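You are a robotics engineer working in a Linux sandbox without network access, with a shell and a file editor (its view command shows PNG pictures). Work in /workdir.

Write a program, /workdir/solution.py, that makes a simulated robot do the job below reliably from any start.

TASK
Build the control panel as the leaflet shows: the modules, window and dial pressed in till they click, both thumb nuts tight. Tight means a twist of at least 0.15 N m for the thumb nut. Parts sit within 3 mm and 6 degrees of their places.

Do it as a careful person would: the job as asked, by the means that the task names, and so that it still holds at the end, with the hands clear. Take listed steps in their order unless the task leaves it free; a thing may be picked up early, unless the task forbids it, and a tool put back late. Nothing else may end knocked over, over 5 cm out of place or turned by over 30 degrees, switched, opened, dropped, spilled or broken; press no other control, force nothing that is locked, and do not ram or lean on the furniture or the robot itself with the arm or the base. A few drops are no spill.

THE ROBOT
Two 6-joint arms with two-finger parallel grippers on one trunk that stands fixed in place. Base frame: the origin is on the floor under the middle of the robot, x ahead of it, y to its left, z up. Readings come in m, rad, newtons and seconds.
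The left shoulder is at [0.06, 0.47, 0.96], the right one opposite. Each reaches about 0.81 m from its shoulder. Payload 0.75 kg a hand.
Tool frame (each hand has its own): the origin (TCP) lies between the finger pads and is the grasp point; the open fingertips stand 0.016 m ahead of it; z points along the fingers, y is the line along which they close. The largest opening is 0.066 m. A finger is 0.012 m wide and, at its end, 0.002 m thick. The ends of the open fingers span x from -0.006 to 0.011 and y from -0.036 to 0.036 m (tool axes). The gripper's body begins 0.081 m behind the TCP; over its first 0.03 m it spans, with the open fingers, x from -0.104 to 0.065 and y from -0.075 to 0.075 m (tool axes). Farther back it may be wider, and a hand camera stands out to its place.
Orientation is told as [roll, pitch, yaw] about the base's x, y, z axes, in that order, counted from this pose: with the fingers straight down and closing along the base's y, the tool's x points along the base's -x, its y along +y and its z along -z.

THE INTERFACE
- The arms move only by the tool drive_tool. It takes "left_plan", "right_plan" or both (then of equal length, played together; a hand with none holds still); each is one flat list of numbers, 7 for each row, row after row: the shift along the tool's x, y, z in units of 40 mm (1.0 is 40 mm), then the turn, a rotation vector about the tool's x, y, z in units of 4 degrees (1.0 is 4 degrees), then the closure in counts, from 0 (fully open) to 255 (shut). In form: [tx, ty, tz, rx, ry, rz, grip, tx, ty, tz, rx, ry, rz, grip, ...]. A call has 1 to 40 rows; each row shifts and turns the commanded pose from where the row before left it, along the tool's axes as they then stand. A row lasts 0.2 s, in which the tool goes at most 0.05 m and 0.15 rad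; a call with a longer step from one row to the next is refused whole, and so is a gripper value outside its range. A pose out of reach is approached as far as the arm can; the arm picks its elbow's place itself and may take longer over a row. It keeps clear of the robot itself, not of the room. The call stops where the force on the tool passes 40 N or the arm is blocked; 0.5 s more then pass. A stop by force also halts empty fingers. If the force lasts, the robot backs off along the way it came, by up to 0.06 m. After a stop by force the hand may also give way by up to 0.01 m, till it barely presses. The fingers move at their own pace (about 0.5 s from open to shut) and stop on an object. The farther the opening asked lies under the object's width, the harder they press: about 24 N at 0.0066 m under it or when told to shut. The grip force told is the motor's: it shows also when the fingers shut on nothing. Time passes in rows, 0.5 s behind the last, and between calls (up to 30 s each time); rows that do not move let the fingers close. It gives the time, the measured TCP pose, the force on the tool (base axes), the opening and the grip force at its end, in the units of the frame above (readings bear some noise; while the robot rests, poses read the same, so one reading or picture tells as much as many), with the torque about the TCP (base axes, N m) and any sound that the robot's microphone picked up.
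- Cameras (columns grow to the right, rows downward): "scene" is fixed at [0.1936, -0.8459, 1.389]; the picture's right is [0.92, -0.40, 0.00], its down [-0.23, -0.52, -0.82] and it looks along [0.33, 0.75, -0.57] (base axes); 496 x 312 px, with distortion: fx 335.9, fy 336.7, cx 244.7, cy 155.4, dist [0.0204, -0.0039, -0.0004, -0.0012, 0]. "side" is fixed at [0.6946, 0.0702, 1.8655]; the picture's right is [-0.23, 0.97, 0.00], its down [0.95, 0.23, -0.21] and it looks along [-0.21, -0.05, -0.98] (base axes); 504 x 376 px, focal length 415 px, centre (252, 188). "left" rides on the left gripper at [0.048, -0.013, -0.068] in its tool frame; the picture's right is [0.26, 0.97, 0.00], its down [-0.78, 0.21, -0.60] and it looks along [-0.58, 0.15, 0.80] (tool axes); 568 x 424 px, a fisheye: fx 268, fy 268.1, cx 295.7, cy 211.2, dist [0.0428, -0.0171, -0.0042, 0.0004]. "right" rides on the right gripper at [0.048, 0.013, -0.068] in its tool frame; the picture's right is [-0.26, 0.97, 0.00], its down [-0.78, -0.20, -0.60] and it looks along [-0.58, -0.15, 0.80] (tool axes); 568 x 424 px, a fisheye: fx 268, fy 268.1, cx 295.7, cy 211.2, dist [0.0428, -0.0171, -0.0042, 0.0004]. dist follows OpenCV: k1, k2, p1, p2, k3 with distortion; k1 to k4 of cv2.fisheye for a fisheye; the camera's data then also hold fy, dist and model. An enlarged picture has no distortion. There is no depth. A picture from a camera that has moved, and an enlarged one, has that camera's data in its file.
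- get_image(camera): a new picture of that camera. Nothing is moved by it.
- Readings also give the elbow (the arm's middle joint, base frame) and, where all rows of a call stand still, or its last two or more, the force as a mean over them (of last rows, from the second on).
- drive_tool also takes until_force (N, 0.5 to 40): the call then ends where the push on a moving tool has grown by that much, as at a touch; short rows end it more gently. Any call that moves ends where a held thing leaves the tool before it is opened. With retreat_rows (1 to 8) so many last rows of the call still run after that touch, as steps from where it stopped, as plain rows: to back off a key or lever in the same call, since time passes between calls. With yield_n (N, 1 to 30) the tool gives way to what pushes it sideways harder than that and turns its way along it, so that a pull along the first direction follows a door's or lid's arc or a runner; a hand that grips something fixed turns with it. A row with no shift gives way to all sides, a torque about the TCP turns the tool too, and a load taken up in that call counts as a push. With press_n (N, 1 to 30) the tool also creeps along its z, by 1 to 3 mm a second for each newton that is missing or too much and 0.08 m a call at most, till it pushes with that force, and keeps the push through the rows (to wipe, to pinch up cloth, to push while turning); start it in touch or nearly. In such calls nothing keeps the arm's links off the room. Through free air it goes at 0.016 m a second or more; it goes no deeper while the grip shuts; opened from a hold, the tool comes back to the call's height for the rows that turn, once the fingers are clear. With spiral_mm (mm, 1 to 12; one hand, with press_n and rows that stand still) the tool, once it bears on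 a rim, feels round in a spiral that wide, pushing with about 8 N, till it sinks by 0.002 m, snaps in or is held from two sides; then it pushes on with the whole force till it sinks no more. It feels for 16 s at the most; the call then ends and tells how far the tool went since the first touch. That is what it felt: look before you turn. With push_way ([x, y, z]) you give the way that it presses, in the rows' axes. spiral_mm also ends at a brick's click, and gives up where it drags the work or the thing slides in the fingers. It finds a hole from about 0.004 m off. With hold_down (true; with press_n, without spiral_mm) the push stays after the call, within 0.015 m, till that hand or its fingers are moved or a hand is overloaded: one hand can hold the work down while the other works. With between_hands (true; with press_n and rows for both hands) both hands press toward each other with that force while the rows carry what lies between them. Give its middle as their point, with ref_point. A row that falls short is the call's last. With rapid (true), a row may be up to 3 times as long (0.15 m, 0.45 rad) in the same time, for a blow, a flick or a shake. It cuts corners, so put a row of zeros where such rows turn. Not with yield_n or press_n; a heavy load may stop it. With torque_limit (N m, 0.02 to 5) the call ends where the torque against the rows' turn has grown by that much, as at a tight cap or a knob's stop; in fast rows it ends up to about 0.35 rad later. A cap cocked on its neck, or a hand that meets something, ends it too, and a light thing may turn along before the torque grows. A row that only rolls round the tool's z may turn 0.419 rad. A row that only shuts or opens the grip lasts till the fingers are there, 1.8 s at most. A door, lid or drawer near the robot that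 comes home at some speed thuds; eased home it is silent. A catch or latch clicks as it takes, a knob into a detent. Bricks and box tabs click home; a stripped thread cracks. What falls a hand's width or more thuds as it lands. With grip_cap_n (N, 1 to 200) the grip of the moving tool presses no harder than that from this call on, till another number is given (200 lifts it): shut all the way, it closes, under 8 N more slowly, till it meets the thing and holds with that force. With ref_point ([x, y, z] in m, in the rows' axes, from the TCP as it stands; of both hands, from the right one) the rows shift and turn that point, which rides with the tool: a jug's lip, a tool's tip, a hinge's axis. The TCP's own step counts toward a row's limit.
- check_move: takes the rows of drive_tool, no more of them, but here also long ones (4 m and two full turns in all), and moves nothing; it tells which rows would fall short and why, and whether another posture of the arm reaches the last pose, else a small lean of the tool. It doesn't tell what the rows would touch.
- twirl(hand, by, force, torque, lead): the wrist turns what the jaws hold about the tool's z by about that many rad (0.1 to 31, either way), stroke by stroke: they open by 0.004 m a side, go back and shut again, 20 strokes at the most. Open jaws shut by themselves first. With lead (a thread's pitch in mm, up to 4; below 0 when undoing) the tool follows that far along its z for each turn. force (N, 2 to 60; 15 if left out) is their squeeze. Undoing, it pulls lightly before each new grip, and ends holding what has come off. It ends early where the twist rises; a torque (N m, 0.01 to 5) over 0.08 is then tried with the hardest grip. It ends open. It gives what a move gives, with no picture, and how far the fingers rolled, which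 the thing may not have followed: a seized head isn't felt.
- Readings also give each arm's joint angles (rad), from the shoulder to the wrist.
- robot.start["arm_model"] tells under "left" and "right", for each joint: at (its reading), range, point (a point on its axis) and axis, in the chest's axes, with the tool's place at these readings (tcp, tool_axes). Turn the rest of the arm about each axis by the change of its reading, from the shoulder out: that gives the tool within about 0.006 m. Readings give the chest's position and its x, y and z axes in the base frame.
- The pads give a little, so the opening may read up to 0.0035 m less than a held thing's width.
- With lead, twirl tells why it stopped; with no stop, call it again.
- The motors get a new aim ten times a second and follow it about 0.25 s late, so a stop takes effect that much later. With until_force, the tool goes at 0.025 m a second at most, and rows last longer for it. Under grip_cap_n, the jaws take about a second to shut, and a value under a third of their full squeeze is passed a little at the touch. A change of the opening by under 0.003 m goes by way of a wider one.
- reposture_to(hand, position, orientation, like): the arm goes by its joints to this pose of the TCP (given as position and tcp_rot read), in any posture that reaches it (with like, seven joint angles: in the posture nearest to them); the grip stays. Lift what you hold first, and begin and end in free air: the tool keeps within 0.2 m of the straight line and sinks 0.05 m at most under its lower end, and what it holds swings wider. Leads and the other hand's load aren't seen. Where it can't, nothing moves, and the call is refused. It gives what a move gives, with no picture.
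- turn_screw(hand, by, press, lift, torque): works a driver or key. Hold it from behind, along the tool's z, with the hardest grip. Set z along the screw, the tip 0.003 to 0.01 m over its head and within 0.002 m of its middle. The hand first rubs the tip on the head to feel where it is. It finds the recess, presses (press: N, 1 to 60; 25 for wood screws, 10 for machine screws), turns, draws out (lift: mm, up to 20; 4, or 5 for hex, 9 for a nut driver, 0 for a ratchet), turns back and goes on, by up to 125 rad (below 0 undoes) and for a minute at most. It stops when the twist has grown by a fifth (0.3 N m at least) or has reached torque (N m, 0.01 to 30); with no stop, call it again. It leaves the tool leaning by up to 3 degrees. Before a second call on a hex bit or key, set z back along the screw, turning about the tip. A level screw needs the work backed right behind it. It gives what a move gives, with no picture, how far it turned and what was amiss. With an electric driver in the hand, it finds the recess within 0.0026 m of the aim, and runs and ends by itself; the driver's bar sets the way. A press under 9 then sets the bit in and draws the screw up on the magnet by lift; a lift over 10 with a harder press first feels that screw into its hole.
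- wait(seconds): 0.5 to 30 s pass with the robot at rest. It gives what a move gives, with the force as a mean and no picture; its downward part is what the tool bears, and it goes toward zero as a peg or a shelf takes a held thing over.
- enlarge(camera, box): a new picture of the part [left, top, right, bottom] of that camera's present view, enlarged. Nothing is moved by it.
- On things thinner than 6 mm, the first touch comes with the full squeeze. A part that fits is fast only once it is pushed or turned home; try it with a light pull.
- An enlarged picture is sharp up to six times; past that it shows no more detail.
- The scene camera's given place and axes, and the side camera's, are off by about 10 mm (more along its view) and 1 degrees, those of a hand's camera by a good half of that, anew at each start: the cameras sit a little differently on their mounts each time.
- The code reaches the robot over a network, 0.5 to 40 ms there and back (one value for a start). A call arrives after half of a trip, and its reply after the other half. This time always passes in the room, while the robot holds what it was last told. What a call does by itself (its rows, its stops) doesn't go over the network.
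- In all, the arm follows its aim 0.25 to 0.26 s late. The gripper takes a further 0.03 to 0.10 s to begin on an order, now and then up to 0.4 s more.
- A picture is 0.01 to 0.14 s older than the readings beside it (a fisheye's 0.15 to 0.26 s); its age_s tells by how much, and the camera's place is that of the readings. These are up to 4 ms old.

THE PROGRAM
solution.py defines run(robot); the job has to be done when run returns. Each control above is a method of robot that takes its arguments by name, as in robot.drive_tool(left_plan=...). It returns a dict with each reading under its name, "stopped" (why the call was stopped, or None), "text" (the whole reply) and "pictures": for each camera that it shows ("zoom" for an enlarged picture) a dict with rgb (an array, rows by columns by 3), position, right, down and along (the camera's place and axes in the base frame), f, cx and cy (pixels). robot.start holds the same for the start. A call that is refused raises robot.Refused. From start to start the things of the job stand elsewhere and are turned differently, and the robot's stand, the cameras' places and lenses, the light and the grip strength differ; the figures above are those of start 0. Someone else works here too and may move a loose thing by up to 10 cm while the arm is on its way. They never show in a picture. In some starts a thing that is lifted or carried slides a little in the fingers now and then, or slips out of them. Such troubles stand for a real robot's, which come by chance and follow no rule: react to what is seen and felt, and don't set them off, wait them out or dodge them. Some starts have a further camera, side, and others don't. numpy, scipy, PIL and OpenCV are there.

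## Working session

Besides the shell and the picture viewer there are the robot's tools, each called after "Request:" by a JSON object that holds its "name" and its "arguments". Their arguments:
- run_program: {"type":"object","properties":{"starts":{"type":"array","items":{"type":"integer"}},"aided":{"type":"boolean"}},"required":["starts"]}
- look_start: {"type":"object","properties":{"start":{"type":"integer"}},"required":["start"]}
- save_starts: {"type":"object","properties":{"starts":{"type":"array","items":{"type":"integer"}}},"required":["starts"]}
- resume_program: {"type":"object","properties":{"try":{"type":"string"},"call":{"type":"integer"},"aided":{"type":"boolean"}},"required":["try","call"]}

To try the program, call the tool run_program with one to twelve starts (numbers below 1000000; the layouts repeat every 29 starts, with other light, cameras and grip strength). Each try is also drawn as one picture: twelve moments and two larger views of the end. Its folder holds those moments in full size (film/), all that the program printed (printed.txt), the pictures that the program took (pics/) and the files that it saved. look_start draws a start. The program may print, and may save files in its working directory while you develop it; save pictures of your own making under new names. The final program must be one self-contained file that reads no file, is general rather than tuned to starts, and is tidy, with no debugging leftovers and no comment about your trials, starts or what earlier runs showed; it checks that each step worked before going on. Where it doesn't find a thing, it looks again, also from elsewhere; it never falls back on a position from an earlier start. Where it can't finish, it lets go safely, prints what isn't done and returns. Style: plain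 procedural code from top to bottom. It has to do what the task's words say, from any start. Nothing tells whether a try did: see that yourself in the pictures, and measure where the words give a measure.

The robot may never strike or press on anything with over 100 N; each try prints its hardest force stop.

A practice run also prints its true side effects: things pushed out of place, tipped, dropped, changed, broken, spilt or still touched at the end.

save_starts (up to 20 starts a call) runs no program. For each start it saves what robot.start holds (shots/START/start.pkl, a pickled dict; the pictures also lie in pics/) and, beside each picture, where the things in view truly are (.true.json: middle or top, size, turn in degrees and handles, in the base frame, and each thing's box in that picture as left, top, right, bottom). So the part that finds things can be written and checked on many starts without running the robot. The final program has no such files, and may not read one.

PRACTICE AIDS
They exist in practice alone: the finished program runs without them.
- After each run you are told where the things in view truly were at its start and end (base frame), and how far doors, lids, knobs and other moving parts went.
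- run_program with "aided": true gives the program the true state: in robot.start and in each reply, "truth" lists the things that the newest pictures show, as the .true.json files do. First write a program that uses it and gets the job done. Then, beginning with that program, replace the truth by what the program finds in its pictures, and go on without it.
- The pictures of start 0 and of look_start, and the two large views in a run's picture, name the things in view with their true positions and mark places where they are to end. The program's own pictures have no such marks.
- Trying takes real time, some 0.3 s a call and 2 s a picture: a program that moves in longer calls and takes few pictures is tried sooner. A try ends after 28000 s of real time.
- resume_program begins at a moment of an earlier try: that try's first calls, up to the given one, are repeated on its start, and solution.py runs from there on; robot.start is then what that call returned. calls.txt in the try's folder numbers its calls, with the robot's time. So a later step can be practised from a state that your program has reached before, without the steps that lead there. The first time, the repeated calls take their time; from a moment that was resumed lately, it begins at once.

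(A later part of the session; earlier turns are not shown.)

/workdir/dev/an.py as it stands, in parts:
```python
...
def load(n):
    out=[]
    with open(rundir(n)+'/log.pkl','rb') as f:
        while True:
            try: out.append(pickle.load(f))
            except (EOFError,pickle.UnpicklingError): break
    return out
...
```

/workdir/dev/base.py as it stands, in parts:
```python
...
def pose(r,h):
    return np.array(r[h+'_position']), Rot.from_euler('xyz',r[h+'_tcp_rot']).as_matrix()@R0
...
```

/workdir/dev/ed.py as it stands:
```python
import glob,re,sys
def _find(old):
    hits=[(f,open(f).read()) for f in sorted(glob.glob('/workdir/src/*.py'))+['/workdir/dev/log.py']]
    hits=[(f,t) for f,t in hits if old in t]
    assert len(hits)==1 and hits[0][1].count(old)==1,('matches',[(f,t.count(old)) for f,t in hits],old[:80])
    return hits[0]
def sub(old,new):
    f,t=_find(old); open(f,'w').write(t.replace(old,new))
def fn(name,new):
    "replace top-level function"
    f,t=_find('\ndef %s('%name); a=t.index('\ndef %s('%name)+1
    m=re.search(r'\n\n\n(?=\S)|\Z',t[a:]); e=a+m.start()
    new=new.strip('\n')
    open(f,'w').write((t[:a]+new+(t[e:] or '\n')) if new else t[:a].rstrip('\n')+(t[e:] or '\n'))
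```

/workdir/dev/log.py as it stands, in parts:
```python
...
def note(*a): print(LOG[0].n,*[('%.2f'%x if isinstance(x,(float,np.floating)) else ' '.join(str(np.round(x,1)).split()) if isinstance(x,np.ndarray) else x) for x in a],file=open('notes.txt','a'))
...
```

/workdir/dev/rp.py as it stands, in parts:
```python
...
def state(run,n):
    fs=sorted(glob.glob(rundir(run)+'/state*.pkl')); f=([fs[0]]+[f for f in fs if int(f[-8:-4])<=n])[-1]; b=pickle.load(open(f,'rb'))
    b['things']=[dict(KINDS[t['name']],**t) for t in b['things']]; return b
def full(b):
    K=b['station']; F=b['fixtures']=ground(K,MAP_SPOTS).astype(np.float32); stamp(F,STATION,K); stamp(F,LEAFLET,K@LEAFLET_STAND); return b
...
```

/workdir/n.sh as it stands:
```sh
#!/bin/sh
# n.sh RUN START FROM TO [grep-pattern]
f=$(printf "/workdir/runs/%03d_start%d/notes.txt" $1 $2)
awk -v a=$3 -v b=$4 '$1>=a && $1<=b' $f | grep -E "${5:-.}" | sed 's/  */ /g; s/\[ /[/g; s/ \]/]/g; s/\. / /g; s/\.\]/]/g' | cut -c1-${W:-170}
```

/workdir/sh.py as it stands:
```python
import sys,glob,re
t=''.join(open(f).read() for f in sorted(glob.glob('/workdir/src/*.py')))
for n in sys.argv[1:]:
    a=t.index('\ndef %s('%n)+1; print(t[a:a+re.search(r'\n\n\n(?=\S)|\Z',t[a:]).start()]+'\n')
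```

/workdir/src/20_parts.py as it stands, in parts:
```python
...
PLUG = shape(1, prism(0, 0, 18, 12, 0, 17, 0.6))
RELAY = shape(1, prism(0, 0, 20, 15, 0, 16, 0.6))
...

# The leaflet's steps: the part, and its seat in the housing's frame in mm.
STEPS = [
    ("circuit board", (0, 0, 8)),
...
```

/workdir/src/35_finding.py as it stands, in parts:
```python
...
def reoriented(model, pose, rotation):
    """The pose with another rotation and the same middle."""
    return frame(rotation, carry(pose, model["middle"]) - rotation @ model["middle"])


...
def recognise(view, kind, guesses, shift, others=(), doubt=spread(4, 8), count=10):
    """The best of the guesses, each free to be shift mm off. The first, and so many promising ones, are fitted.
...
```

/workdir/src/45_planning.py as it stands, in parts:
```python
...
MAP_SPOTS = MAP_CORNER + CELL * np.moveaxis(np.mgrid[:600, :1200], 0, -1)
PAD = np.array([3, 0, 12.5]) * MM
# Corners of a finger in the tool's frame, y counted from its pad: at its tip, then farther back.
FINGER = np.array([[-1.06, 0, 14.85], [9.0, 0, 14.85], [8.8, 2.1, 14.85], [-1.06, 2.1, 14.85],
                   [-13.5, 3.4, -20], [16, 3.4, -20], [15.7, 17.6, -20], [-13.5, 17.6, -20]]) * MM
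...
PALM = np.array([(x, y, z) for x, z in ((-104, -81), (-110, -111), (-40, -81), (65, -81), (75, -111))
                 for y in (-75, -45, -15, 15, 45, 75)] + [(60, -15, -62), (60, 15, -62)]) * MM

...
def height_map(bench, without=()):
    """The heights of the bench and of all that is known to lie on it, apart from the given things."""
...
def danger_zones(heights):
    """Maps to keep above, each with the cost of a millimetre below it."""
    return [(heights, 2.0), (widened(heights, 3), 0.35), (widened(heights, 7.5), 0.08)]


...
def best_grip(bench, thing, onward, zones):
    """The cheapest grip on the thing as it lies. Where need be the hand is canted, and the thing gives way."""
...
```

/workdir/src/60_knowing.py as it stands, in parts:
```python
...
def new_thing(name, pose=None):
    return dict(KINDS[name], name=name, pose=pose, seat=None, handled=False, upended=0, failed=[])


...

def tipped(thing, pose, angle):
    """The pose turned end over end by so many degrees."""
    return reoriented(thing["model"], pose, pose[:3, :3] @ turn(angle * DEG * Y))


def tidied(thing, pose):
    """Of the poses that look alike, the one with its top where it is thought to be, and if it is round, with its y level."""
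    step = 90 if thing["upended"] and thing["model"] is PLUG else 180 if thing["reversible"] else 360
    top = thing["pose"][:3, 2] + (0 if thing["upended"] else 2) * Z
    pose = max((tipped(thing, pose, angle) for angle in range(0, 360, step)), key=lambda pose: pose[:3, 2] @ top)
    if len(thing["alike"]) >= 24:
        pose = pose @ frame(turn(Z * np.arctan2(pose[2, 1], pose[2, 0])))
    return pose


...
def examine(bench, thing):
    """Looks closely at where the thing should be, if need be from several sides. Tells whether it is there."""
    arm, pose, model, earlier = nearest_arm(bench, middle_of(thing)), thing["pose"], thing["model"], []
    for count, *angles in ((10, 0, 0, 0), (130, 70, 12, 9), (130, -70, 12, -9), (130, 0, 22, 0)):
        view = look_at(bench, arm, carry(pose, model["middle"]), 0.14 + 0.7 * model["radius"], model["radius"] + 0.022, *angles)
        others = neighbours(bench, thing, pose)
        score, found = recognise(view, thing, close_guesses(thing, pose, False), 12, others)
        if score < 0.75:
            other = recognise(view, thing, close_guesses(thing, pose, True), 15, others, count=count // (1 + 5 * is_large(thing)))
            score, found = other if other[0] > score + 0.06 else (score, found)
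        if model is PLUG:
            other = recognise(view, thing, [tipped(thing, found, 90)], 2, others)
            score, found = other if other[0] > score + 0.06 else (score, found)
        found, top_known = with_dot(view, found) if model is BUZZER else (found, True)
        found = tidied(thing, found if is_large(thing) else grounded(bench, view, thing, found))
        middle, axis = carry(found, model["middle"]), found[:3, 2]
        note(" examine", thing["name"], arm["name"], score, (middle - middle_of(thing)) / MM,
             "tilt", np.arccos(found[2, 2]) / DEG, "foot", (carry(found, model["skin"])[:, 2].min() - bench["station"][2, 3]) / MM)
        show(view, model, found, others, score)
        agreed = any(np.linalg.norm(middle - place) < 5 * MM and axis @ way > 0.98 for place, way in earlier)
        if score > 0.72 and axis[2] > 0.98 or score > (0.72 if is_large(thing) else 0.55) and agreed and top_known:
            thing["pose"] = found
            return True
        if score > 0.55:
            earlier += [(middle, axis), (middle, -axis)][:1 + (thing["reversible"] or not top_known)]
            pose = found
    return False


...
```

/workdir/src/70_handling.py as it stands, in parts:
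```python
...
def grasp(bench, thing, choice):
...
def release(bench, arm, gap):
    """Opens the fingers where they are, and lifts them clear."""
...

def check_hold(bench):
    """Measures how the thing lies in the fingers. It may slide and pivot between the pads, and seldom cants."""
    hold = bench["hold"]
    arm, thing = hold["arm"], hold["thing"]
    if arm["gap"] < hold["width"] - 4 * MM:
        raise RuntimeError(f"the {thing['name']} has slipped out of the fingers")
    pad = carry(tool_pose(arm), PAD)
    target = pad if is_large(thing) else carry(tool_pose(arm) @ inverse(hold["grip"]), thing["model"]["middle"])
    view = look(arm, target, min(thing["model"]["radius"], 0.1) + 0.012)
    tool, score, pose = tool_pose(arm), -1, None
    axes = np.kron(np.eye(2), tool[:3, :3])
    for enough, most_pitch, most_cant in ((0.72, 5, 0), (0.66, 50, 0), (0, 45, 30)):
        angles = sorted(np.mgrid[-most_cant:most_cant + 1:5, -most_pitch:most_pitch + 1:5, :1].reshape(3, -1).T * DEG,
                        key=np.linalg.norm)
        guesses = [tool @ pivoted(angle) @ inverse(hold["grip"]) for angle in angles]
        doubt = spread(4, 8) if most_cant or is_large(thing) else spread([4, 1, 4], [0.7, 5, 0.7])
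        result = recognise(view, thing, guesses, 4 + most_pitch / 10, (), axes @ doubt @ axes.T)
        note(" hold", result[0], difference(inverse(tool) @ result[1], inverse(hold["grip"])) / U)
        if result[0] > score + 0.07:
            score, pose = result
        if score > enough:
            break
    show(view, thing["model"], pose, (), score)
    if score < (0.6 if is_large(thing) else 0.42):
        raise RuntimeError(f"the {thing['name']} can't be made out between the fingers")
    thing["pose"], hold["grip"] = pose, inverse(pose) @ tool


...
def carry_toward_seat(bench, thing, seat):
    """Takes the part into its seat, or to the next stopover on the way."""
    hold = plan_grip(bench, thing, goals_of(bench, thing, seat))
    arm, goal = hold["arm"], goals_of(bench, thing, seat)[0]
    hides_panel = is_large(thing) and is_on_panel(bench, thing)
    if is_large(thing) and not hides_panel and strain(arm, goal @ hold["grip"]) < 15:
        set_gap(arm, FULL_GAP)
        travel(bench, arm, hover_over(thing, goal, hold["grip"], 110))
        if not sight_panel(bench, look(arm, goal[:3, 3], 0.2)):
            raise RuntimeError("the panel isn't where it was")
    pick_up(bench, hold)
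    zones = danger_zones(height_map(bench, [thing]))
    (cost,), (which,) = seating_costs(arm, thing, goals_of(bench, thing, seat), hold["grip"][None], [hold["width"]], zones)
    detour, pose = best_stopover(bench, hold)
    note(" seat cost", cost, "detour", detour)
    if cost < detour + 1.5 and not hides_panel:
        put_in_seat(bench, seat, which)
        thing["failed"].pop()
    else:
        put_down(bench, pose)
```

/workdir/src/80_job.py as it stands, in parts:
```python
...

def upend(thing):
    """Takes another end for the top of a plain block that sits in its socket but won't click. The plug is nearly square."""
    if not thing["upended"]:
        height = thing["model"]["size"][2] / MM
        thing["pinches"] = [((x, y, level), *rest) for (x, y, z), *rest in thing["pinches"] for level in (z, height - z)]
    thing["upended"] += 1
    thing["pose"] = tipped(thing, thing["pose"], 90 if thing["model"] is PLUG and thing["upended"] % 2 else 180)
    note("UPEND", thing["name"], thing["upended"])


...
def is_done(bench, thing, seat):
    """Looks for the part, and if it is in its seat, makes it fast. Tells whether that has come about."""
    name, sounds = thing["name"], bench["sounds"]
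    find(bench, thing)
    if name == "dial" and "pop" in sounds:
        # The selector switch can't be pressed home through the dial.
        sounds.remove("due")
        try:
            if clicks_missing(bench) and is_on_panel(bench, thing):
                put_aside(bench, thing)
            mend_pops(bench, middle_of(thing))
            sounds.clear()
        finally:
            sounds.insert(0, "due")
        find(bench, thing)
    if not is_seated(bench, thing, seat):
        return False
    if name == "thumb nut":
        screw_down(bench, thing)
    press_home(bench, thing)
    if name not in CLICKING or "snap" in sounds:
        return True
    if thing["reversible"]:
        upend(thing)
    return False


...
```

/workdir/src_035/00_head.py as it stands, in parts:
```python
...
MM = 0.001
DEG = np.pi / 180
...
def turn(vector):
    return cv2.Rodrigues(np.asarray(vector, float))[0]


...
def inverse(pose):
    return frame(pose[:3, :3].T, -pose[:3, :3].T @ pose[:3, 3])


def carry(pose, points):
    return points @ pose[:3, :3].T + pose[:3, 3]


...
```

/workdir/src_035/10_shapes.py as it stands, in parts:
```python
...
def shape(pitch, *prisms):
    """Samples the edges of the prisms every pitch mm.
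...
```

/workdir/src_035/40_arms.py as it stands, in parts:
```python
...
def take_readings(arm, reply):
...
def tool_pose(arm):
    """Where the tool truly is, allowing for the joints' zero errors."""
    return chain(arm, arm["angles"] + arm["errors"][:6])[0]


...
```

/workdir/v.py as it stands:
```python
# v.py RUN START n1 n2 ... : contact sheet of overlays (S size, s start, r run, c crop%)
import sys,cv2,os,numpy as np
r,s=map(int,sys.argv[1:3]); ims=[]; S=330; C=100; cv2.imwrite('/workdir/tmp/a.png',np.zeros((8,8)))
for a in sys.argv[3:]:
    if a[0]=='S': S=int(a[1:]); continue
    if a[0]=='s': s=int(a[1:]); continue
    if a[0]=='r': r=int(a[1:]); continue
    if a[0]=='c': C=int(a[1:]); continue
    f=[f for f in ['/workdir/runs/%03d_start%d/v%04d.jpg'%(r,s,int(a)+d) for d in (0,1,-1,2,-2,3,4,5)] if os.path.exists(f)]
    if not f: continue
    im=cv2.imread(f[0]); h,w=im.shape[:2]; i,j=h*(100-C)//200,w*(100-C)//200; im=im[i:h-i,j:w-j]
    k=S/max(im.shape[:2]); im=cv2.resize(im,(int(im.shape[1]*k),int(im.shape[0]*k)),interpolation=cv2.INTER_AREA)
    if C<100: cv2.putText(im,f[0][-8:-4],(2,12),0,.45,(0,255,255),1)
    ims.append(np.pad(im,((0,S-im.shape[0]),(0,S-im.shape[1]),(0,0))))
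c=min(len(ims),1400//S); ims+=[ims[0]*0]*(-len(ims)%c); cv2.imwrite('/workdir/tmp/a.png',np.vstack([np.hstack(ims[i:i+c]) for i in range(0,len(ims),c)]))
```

View /workdir/tmp/a.png

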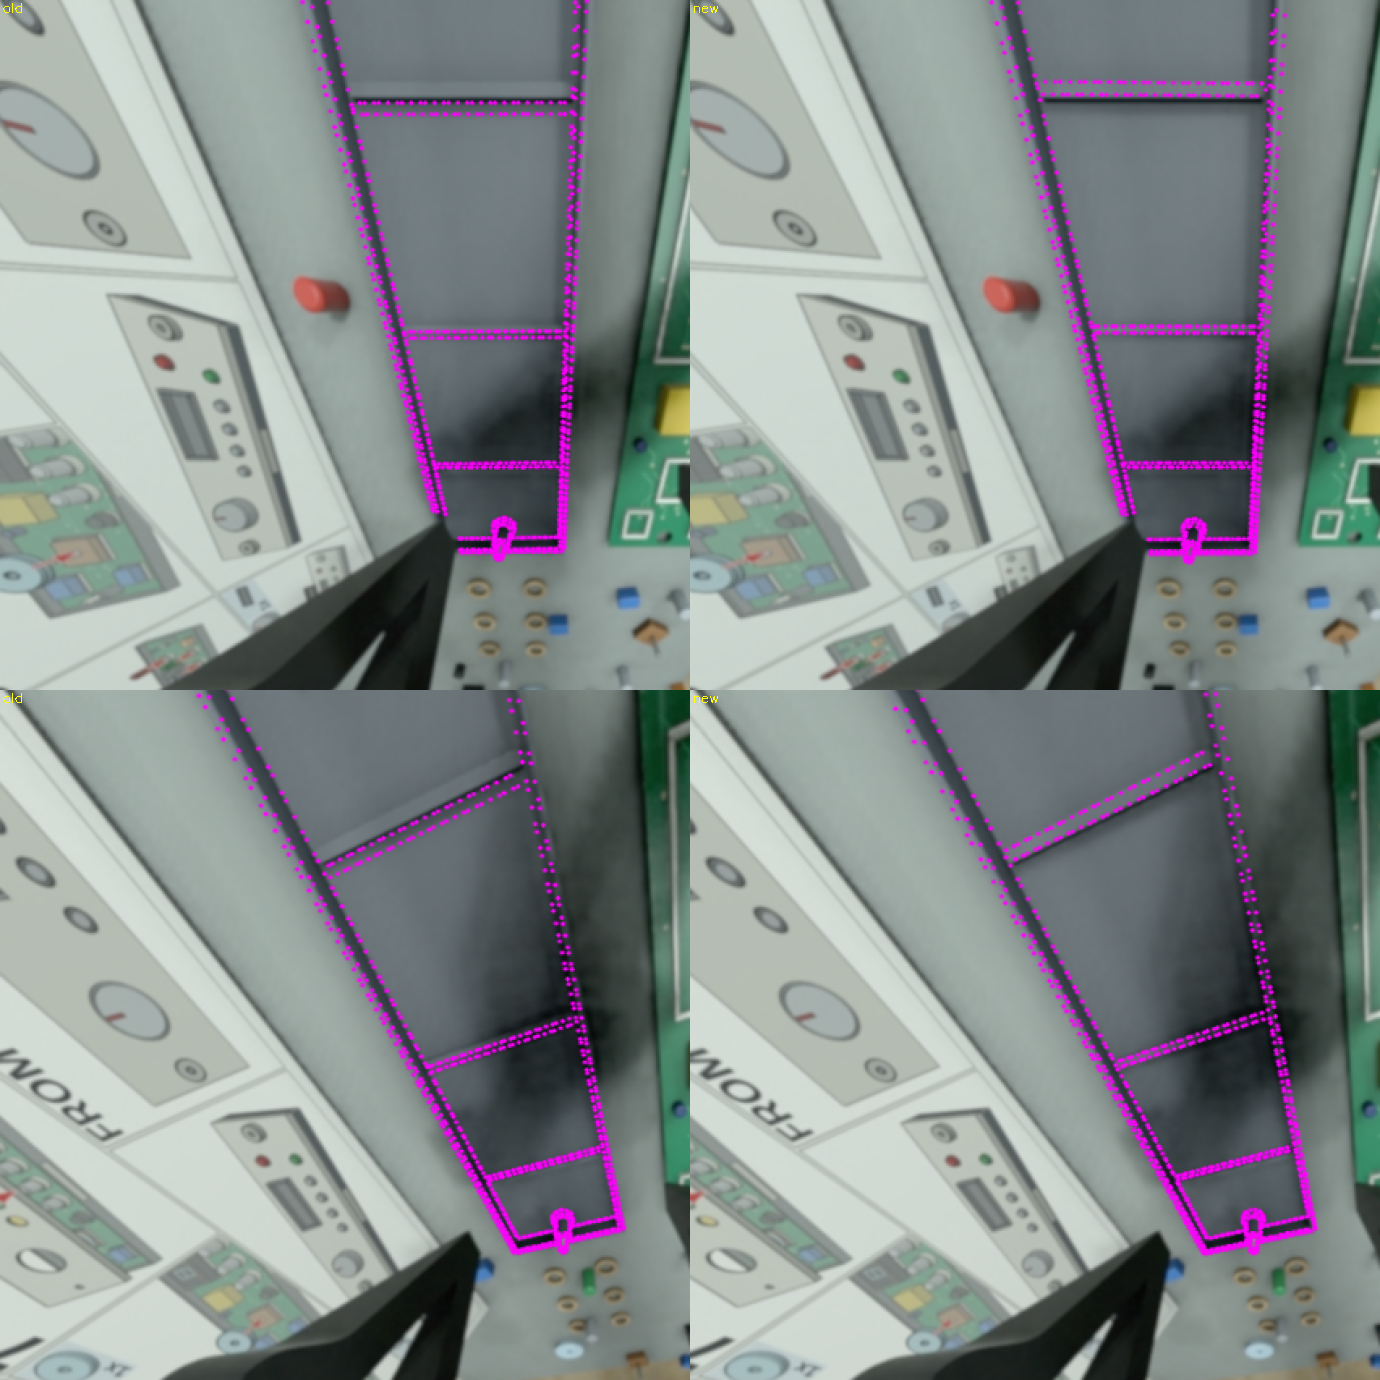

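```bash
cd /workdir; grep -h "DONE.*pop" runs/03[456]_*/notes.txt | cut -d' ' -f3- | tr -d "',[]" | sort | uniq -c; cat > tmp/u8.py <<'E'
import glob,sys,collections
sys.path.insert(0,'dev')
import an
C=collections.Counter()
for d in sorted(glob.glob('runs/03[2456]_*')):
    run=(int(d[5:8]),int(d.split('start')[1]))
    for c in an.load(run):
        if c[2].get('heard') or 'heard' in c[2].get('text',''): C[c[0],str(c[2].get('heard'))]+=1
print(C)
E
python3 tmp/u8.py; cat src/75_nuts.py; python3 sh.py scan; cat src/00_head.py | head -30
```

```text
      1 light ring pop snap
      2 relay due snap pop snap
      2 selector switch due snap pop snap
      2 window due snap pop snap
      1 window due snap pop snap pop snap
Counter({('drive_tool', 'snap'): 264, ('drive_tool', 'pop'): 36})


# ---------------------------------------------------------------- the thumb nuts

STROKE = 2.75
PITCH = MM / (2 * np.pi)
UPRIGHT_SPAN = 0.565
TIGHT = 0.18
# A nut runs free for at least so many long turns of the wrist. From there on they are short.
FREE_RUN = 42


def on_axis(arm, axis, twist, spot):
    """The tool's pose with a spot of its own at that point of the nut's axis, and as upright as the reach allows."""
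    outward = (axis - arm["shoulder"]) * [1, 1, 0]
    lean = np.cross(-Z, unit(outward)) * max(0, np.linalg.norm(outward) - UPRIGHT_SPAN - 3 * MM) / TOOL_LENGTH
    pose = posed(arm, axis, lean, twist)
    return shifted(pose, axis - carry(pose, spot))


def grip_nut(bench, arm, nut):
    """Looks where the nut is now, and shuts the fingers high on its knurl. Gives the point of its axis between them."""
    view = look(arm, middle_of(nut), 0.035)
    score, pose = recognise(view, nut, [frame(None, nut["pose"][:3, 3] + z * MM * Z) for z in (0, -3, 3)], 9)
    note(" nut", score, pose[:3, 3] / MM, (pose[2, 3] - bench["things"][0]["pose"][2, 3]) / MM - 33)
    show(view, NUT, pose, (), score)
    if score < 0.5:
        raise RuntimeError("the thumb nut can't be made out on its stud")
    place_panel(bench, shifted(bench["things"][0]["pose"], (pose[:3, 3] - nut["pose"][:3, 3]) * [1, 1, 0]))
    nut["pose"] = shifted(pose, max(0, bench["things"][0]["pose"][2, 3] + 33 * MM - pose[2, 3]) * Z)
    axis = middle_of(nut) + 4 * MM * Z
    approach(arm, on_axis(arm, axis, STROKE, PAD - MM * X), 0.8)
    set_gap(arm, 0)
    drive(arm, [], 3)
    if abs(arm["gap"] - 21 * MM) > 3 * MM:
        raise RuntimeError("the fingers missed the thumb nut")
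    return axis


def twists_in(torques):
    """What the later torques have beyond the wrist's friction, which the free run shows."""
    return np.array(torques[FREE_RUN:]) - np.median(torques[:FREE_RUN] or 0)


def is_tight(torques):
    return sum(twists_in(torques) > TIGHT) >= 3


def turn_nut(arm, axis, torques):
    """One stroke of the wrist, pressing down so that the panel stays put. It ends early if the fingers slide off.

    Adds the torques that it reads, and gives the twist that it ends at.
    """
    spot = carry(inverse(tool_pose(arm)), axis) * X + PAD * Z
    start, twist, gripping = carry(tool_pose(arm), spot), STROKE, True
    while gripping and twist > -STROKE and not is_tight(torques):
        short = 0.07 if sum(twists_in(torques)[-12:] > 0.09) > 1 else 0.2
        steps, press = ([0.265, 0.53, 0.795], 4) if len(torques) < FREE_RUN else ([short], 6)
        twists = np.maximum(twist - np.array(steps), -STROKE)
        reply = push(arm, [(on_axis(arm, start + PITCH * (twist - STROKE) * Z, twist, spot), -press * Z) for twist in twists],
                     rapid=True)
        twist, drift = twists[-1], (carry(tool_pose(arm), spot) - axis) / MM
        gripping = drift[2] > -5.5 and np.hypot(*drift[:2]) < 7
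        torques.append(-arm["read"][:3, 2] @ reply[arm["name"] + "_torque"] * gripping)
        note("  turn", twist, drift, -arm["read"][:3, 2] @ reply[arm["name"] + "_torque"], arm["gap"] / MM, len(torques))
    return twist


def screw_down(bench, nut):
    """Runs the nut down its stud stroke by stroke, till the wrist feels that it is tight."""
    arm = min(bench["arms"], key=lambda arm: np.linalg.norm(middle_of(nut) - arm["shoulder"]))
    gap, torques = opening(22 * MM, 7), nut.setdefault("torques", [])
    set_gap(arm, gap)
    travel(bench, arm, on_axis(arm, middle_of(nut) + 0.025 * Z, STROKE, PAD))
    try:
        for _ in range(16):
            axis = grip_nut(bench, arm, nut)
            twist = turn_nut(arm, axis, torques)
            if is_tight(torques):
                return
            relax(arm)
            set_gap(arm, gap)
            drive(arm, [], 2)
            get_in_step(arm)
            twists = np.linspace(twist, STROKE, 3 + int((STROKE - twist) / 0.38))
            push(arm, [(on_axis(arm, axis + 5 * MM * Z, twist, PAD), np.zeros(3)) for twist in twists], 2, rapid=True)
        raise RuntimeError("the thumb nut doesn't get tight")
    finally:
        release(bench, arm, gap)
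def scan(groups, kind, station, yaws=None):
    """The poses at which the kind's outline and colour best match a group of views, the best first."""
    model, found = kind["model"], []
    cell, foot = np.clip(model["radius"] / 18, MM, 2 * MM), model["corners"][0, 2]
    for up in kind["ups"]:
        folds = kind["folds"] if up[2] else 1 if model is SELECTOR else 2
        turns = np.arange(0, 2 * np.pi / folds, 2.5 * cell / model["radius"]) if folds else np.zeros(1)
        turns = turns if yaws is None else yaws
        level, kernels = templates(model, resting(model, upward(up), np.zeros(2), foot), cell, turns)
        for views in groups:
            corners = np.vstack([field_of(view) for view in views])
            spots = np.dstack(np.meshgrid(*[np.arange(*ends, cell) for ends in zip(corners.min(0), corners.max(0))]))
            floor = ground(station, spots)
            maps = cv2.split(level_maps(views, kind["colour"], spots, cv2.blur(floor, (31, 31)) + level))
            if cv2.blur(maps[2], (7, 7)).max() < 0.4:
                continue
            best, best_yaw = np.full(floor.shape, -1, np.float32), np.zeros(floor.shape)
            for yaw, kernel in zip(turns, kernels):
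                score = sum(cv2.filter2D(m, -1, k, borderType=cv2.BORDER_CONSTANT) for m, k in zip(maps, kernel))
                best_yaw[score > best] = yaw
                best = np.maximum(best, score)
            for i, j in np.argwhere((best == cv2.dilate(best, np.ones((11, 11)))) & (best > 0.35)):
                pose = resting(model, turn(Z * best_yaw[i, j]) @ upward(up), spots[i, j], floor[i, j] + foot)
                found.append((best[i, j] + 0.15 * up[2] - 0.1, pose))
    return sorted(found, key=lambda f: -f[0])

"""Builds the control panel of the leaflet with two arms and their hand cameras."""
import re
from contextlib import suppress

import cv2
import numpy as np
from scipy import ndimage
from scipy.optimize import least_squares
from scipy.spatial.transform import Rotation

MM = 0.001
DEG = np.pi / 180
X, Y, Z = np.eye(3)


# ---------------------------------------------------------------- poses

def unit(v):
    return v / (np.linalg.norm(v, axis=-1, keepdims=True) + 1e-12)


def turn(vector):
    return cv2.Rodrigues(np.asarray(vector, float))[0]


def turn_vector(rotation):
    return Rotation.from_matrix(rotation).as_rotvec()


def frame(rotation=None, place=(0, 0, 0)):
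```

```bash
cd /workdir; grep -E " panel 0\.[0-4]" runs/03[245]_*/notes.txt runs/036_start{58,87,121,143}/notes.txt | cut -c6-90 | head -30; W=140 ./n.sh 36 143 660 705 | grep -v approach; cat dev/lint.py | head -40; cat build.sh
```

```text
032_start62/notes.txt:110  panel 0.47 [16.1 9.2 -2.3 -0.3 -0.2 -0.7]
032_start79/notes.txt:863  panel 0.22 [ 4.5 -1.8 -2.3 0.3 0.1 0. ]
034_start58/notes.txt:159  panel 0.17 [ 9.3 9.1 -3.5 -0. -0. 0.4]
034_start72/notes.txt:215  panel 0.13 [ 8.9 6.2 7.4 0.1 0. -2.3]
034_start72/notes.txt:215  panel 0.48 [36.9 5.3 0.4 -0.3 -0.3 -6.3]
034_start72/notes.txt:218  panel 0.17 [12.9 6.4 9.8 -0. -0. -0.5]
034_start72/notes.txt:218  panel 0.45 [36.1 6.3 4.2 -0.3 -0.1 -5.8]
036_start143/notes.txt:690  panel 0.27 [ 1.1 3.6 2.9 0.1 0.1 -0.1]
036_start143/notes.txt:690  panel 0.45 [ 8.7 -9.4 -15.3 0.2 -0. -0.2]
036_start143/notes.txt:702  panel 0.22 [ 1.7 -1.6 2.9 0.1 0. -0.8]
036_start143/notes.txt:702  panel 0.44 [-33.3 -4.6 6.9 0.1 0.3 -1.9]
036_start143/notes.txt:777  panel 0.23 [-4.6 5.8 -4. 0.1 0.1 -3.8]
036_start143/notes.txt:777  panel 0.23 [ 3.4 -18.3 -9.3 0. -0. 0.2]
036_start143/notes.txt:790  panel 0.16 [ 1.4 3.2 -3.6 0. 0. 1.5]
036_start143/notes.txt:790  panel 0.20 [ 5.2 1.4 29.9 -0.1 -0. 5.3]
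660 examine relay left 0.92 [0.2 -0.4 -1.9] tilt 91.76 foot -1.30
663 examine relay left 0.81 [-0.4 -0.5 -0.6] tilt 88.96 foot 0.38
663 plan left 8.22 lean 48.96 width 20.00 stretch 450.41
666 hover 0.96 [2.6 2.9 0.7 -0.2 0.3 0.7]
671 TROUBLE something is in the way
672 STEP 6 relay 5 call 672 t=862 cpu=88
675 examine relay left 0.94 [-1.3 -3 -2] tilt 91.96 foot -1.40
678 examine relay left 0.80 [-3.1 -3.3 0.8] tilt 1.37 foot 1.23
678 plan left 0.19 lean 1.37 width 20.00 stretch 464.26
681 hover 0.90 [2.1 0.8 -1.8 0.4 -0.5 0.9]
684 gap 18.80 20.00
686 hold 0.96 [0.5 -0.4 -4 0 -3.5 -0.1]
686 seat cost 0.08 detour 2.63
689 hold 0.97 [0.2 -0 -0.3 -0.1 -0.7 -0]
690 panel 0.27 [1.1 3.6 2.9 0.1 0.1 -0.1]
690 panel 0.45 [8.7 -9.4 -15.3 0.2 -0 -0.2]
690 TROUBLE the panel isn't where it was
695 set down [1.1 -0.6 2.7 -0.1 -0.4 0]
702 panel 0.22 [1.7 -1.6 2.9 0.1 0 -0.8]
702 panel 0.44 [-33.3 -4.6 6.9 0.1 0.3 -1.9]
705 panel 0.94 [-0.5 0.3 0.3 0 -0.1 0.3]
705 STEP 6 relay 6 call 705 t=912 cpu=91
import ast,builtins,sys,symtable
src=open('/workdir/solution.py').read(); top=symtable.symtable(src,'s','exec'); G={s.get_name() for s in top.get_symbols() if s.is_assigned() or s.is_imported() or s.is_namespace()}|set(dir(builtins)); used={s.get_name() for s in top.get_symbols() if s.is_referenced()}
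def w(t):
    for s in t.get_symbols():
        if s.is_global() and s.is_referenced():
            used.add(s.get_name())
            if s.get_name() not in G: print('undefined',s.get_name(),'in',t.get_name())
    for c in t.get_children(): w(c)
w(top)
if len(sys.argv)>1: print('unused',[g for g in G-used-set(dir(builtins))])
cd /workdir; cat src/*.py dev/log.py > solution.py; echo "ONLY=${1:-range(19)}" >> solution.py; python3 -c "import solution"; python3 dev/lint.py
```

```bash
cd /workdir; W=140 ./n.sh 36 143 663 672; W=140 ./n.sh 36 143 757 795; cat > tmp/u9.py <<'E'
import sys; sys.path.insert(0,'dev')
from rp import *
run=(36,143); L=load(run)
for n in (667,668,764,765,766,768):
    b=full(state(run,n)); a=b['arms'][1]; take_readings(a,L[n][2]); T=tool_pose(a); H=b['things'][0]['pose']
    print(n,'tool in housing',carry(inverse(H),T[:3,3])/MM,'z',T[:3,2]@H[:3,:3],'x',T[:3,0]@H[:3,:3],[carry(inverse(T),carry(H,np.array(p)*MM))/MM for p in((-138,0,45),(-85,0,46),(-153,-51,20),(-153,51,20))])
E
python3 tmp/u9.py; python3 v.py 36 143 S345 660 666 675 690 702 760 763 777
```

```text
663 examine relay left 0.81 [-0.4 -0.5 -0.6] tilt 88.96 foot 0.38
663 plan left 8.22 lean 48.96 width 20.00 stretch 450.41
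666 hover 0.96 [2.6 2.9 0.7 -0.2 0.3 0.7]
667 approach [-4.3 1.1 -7.8] 0.24 [-2 5 -10 4 -10 -3]
669 approach [-4.4 1.4 -7.9] 0.09 [9 6 8 -1 -15 -3]
671 approach [-4.3 1.8 -8.2] 0.02 [8 6 8 -6 -15 3]
671 TROUBLE something is in the way
672 STEP 6 relay 5 call 672 t=862 cpu=88
757 examine relay left 0.95 [-0.7 -1.2 1.1] tilt 92.01 foot -0.28
760 examine relay left 0.90 [-0.7 -1.1 0] tilt 89.97 foot -1.08
760 plan left 10.05 lean 44.98 width 20.00 stretch 548.94
763 hover 0.98 [-0.2 -1.8 -0.1 0.2 1.2 0.1]
764 approach [-2.9 -0.6 -0.8] -0.11 [-3 -9 -13 12 -0 -9]
766 approach [-1.6 -0.2 -0.7] 0.03 [7 -12 5 5 -3 -6]
768 approach [-1.8 0.6 -0.6] -0.09 [7 -14 4 -1 -3 -1]
770 approach [-1 0.3 -0.7] -0.29 [7 -11 -4 -7 2 7]
771 gap 18.90 20.00
773 hold 0.97 [0.2 0.2 -1.1 -0.1 0.6 0.2]
773 seat cost 4.88 detour 5.98
776 hold 0.96 [-0.8 0.3 1 0.2 -1.5 -0.1]
777 panel 0.23 [-4.6 5.8 -4 0.1 0.1 -3.8]
777 panel 0.23 [3.4 -18.3 -9.3 0 -0 0.2]
777 TROUBLE the panel isn't where it was
783 set down [6.3 0.5 -1.2 0.2 -0.6 -0.1]
790 panel 0.16 [1.4 3.2 -3.6 0 0 1.5]
790 panel 0.20 [5.2 1.4 29.9 -0.1 -0 5.3]
793 panel 0.93 [-1.2 0.6 0.2 0.1 -0.1 0.4]
793 STEP 6 relay 9 call 793 t=1045 cpu=100
793 slide panel left 0.00 -0.14 [25 36 0] [10 30.2 0 -0 -0 -6.7]
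667 tool in housing [-165.3 -107.    26.2] z [ 0.7 -0.4 -0.7] x [-0.6  0.3 -0.8] [array([  5.1, 107.3, -31.7]), array([-25.5, 132.7,   3.3]), array([16. , 54.9, -7.5]), array([ 49.2, 144.3, -43.5])]
668 tool in housing [-165.  -106.8   26.3] z [ 0.7 -0.4 -0.6] x [-0.6  0.3 -0.8] [array([  5.1, 107.1, -31.7]), array([-25.3, 132.5,   3.5]), array([16.1, 54.6, -7.6]), array([ 49. , 144.1, -43.9])]
764 tool in housing [   7.3 -114.    18.1] z [ 0.5 -0.5 -0.7] x [-0.5  0.5 -0.7] [array([ 110. ,  -21.1, -149.2]), array([  82.7,   16.2, -123.2]), array([ 110.2,  -67.8, -113.6]), array([ 160.5,    4.7, -164.7])]
765 tool in housing [   7.4 -114.9   18. ] z [ 0.5 -0.5 -0.7] x [-0.5  0.5 -0.7] [array([ 109.2,  -21. , -150.7]), array([  82.1,   16.4, -124.6]), array([ 109.6,  -67.6, -115. ]), array([ 159.5,    4.8, -166.7])]
766 tool in housing [   7.7 -115.3   18. ] z [ 0.5 -0.5 -0.7] x [-0.5  0.5 -0.7] [array([ 109.5,  -20.9, -151.1]), array([  82.5,   16.4, -124.9]), array([ 110. ,  -67.5, -115.4]), array([ 159.9,    4.9, -167.1])]
768 tool in housing [   8.6 -115.1   17.9] z [ 0.5 -0.5 -0.7] x [-0.5  0.5 -0.7] [array([ 109.3,  -21.2, -151.9]), array([  82.3,   16.1, -125.5]), array([ 109.7,  -68. , -116.5]), array([ 159.6,    4.6, -168. ])][ WARN:0@0.006] global loadsave.cpp:1063 imwrite_ Unsupported depth image for selected encoder is fallbacked to CV_8U.
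```

View /workdir/tmp/a.png

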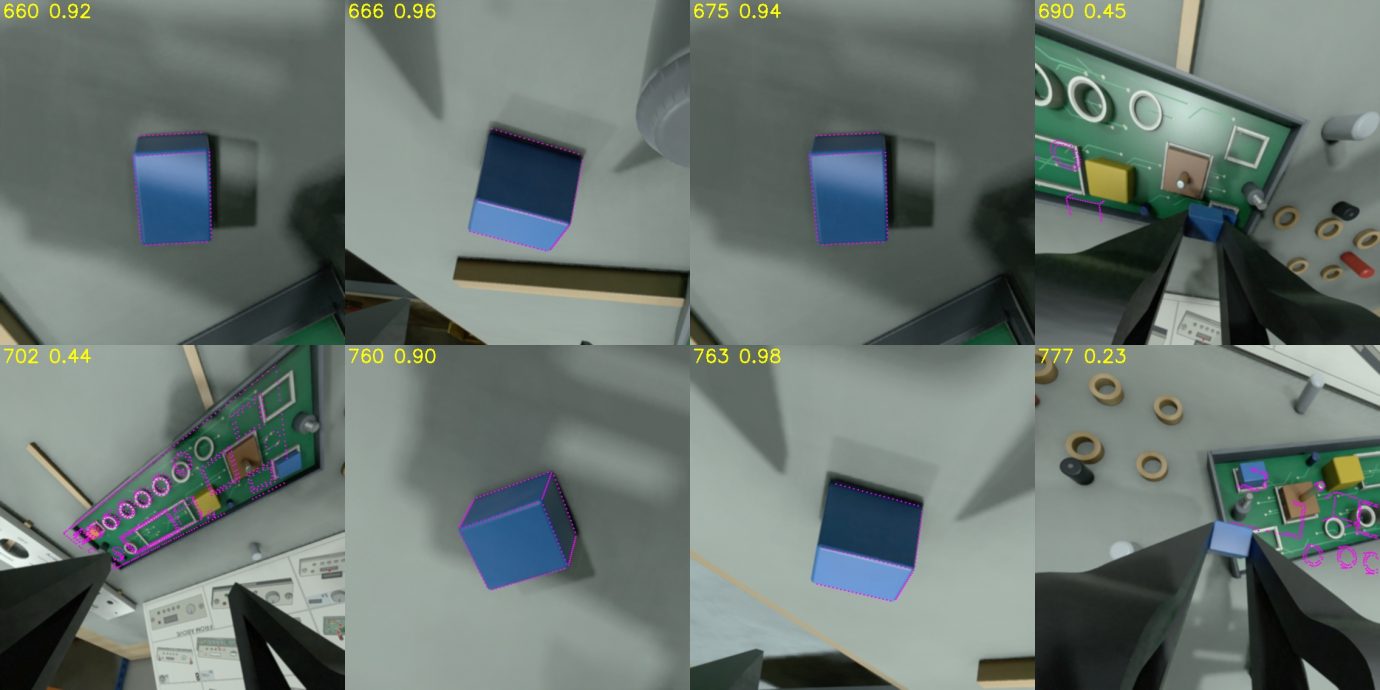

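```bash
cd /workdir; ls runs/036_start143/film runs/036_start143/pics | head -30; ls runs/036_start143/pics | grep -v zoom | grep png; python3 - <<'E'
import cv2,glob,numpy as np
fs=sorted(glob.glob('runs/036_start143/film/*.png')); print([cv2.imread(f).shape for f in fs][:3])
ims=[cv2.imread(f) for f in fs if cv2.imread(f).shape==cv2.imread(fs[0]).shape][5:11]
ims=[cv2.resize(i,(690,int(690*i.shape[0]/i.shape[1]))) for i in ims]
cv2.imwrite('tmp/a.png',np.vstack([np.hstack(ims[i:i+2]) for i in (0,2,4)]))
E
```

```text
runs/036_start143/film:
00_0s.png
01_44s.png
02_85s.png
03_150s.png
04_208s.png
05_288s.png
06_448s.png
07_617s.png
08_804s.png
09_940s.png
10_1101s.png
11_1260s.png

runs/036_start143/pics:
000_left.json
000_left.png
000_right.json
000_right.png
000_scene.json
000_scene.png
000_side.json
000_side.png
007_zoom.json
007_zoom.png
008_zoom.json
008_zoom.png
011_zoom.json
011_zoom.png
013_zoom.json
000_left.png
000_right.png
000_scene.png
000_side.png
1016_side.png
166_side.png
242_side.png
316_side.png
340_side.png
440_side.png
523_side.png
551_side.png
652_side.png
784_side.png
911_side.png
[(400, 640, 3), (400, 640, 3), (400, 640, 3)]
```

View /workdir/tmp/a.png

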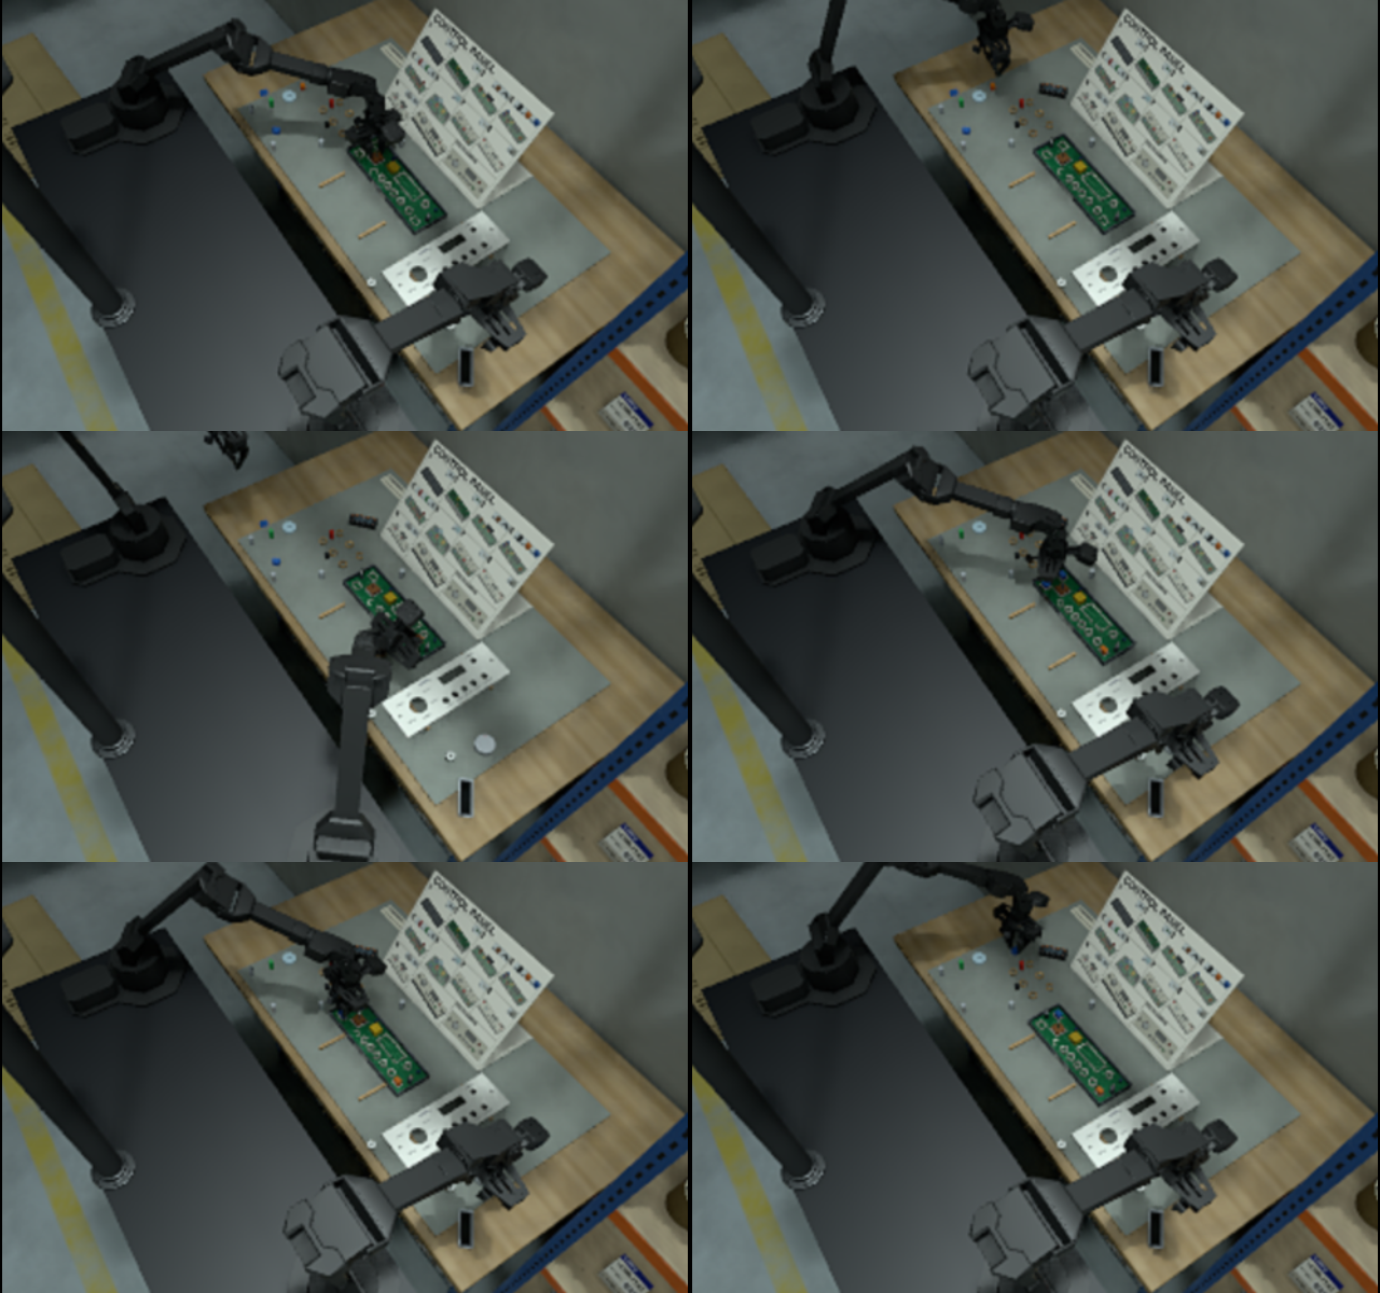

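```bash
cd /workdir; cp -r src src_036; cd dev; python3 - <<'E'
from ed import *
fn('tipped','''def tipped(thing, pose, angle):
    """The pose turned end over end by so many degrees. A block turns about its nearly square face."""
    return reoriented(thing["model"], pose, pose[:3, :3] @ turn(angle * DEG * (X if thing["model"] is RELAY else Y)))
''')
sub('''    step = 90 if thing["upended"] and thing["model"] is PLUG else 180 if thing["reversible"] else 360
''','''    step = 90 if thing["name"] in BLOCKS else 180 if thing["reversible"] else 360
''')
sub('''        if model is PLUG:
            other = recognise(view, thing, [tipped(thing, found, 90)], 2, others)
            score, found = other if other[0] > score + 0.06 else (score, found)
''','')
sub('handled=False, upended=0,','handled=False, upended=False,')
sub('''
# The leaflet's steps:''','''# These have no mark on any face, and two of their sides are only a millimetre apart.
BLOCKS = ("coding plug", "relay")

# The leaflet's steps:''')
fn('upend','''def upend(thing):
    """Takes the other end for the top of a block that sits in its socket but won't click."""
    if not thing["upended"]:
        height = thing["model"]["size"][2] / MM
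        thing["pinches"] = thing["pinches"] + [((x, y, height - z), *rest) for (x, y, z), *rest in thing["pinches"]]
    thing["upended"], thing["pose"] = True, tipped(thing, thing["pose"], 180)
    note("UPEND", thing["name"])
''')
sub('''    if thing["reversible"]:
        upend(thing)''','''    if name in BLOCKS:
        upend(thing)''')
sub('''def check_hold(bench):''','''def gauge(bench, thing):
    """Tells by the fingers' opening whether a block stands or lies."""
    side = BLOCKS.index(thing["name"])
    thing["pose"] = min((tipped(thing, thing["pose"], angle) for angle in (0, 90)), key=lambda pose: abs(pose[2, side]))
    target = dict(thing, pinches=thing["pinches"][side::2])
    choice = best_grip(bench, target, np.zeros((2, 1)), danger_zones(height_map(bench, [thing])))
    if choice["cost"] < 15:
        grasp(bench, thing, choice)
        misses = np.abs(thing["model"]["size"] - choice["arm"]["gap"] - PADS_GIVE)
        release(bench, choice["arm"], choice["gap"])
        note(" gauge", misses / MM)
        if misses[2] < misses[side]:
            thing["pose"] = tipped(thing, thing["pose"], -90)


def check_hold(bench):''')
sub('''PAD = np.array([3, 0, 12.5]) * MM
''','''PAD = np.array([3, 0, 12.5]) * MM
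PADS_GIVE = 1.1 * MM
''')
sub('''+ [(60, -15, -62), (60, 15, -62)]) * MM''','''+ [(x, y, -62) for x in (38, 49, 60) for y in range(-24, 25, 12)]) * MM''')
sub('''    """Takes the part into its seat, or to the next stopover on the way."""
''','''    """Takes the part into its seat, or to the next stopover on the way."""
    on_mat = thing["pose"][2, 2] > 0.98 and abs(thing["pose"][2, 3] - bench["station"][2, 3]) < 4 * MM
    if thing["name"] in BLOCKS and (thing["handled"] or not on_mat):
        gauge(bench, thing)
''')
E
cd ..; python3 sh.py ground is_on_table; grep -h "examine \(relay\|coding\)" runs/03[256]*/notes.txt | awk '$(NF-2)<10{printf "%d\n", $NF+100.5}' | sort -n | uniq -c | awk '{printf "%d:%d ",$2-100,$1}'
```

```text
def ground(station, spots):
    """The height of the mat, or of the table beside it."""
    x, y = np.moveaxis((spots[..., :2] - station[:2, 3]) @ station[:2, :2], -1, 0)
    low = STATION["corners"][0]
    return station[2, 3] + low[2] * ((np.abs(x) > -low[0]) | (y < low[1]))

def is_on_table(views, station, pose):
    """Whether the pose lies over the mat, or in front of it with the table's wood to both sides."""
    x, y, _ = carry(inverse(station), pose[:3, 3])
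    spots = carry(station, np.linspace([x - 0.09, y, -0.009], [x + 0.09, y, -0.009], 30))
    return y > -0.228 or any(
        has_colour(view, sample(view["smooth"], pixels[None]), WOOD)[0] @ in_sight(view, pixels) > 8
        for view, pixels in ((view, pixels_of(view, spots)) for view in views))

-11:1 -9:1 -8:1 -6:2 -4:3 -2:11 -1:33 0:47 1:35 2:10 3:5 9:5 10:12 11:9 12:2 13:2 14:1 16:1 26:1 
```

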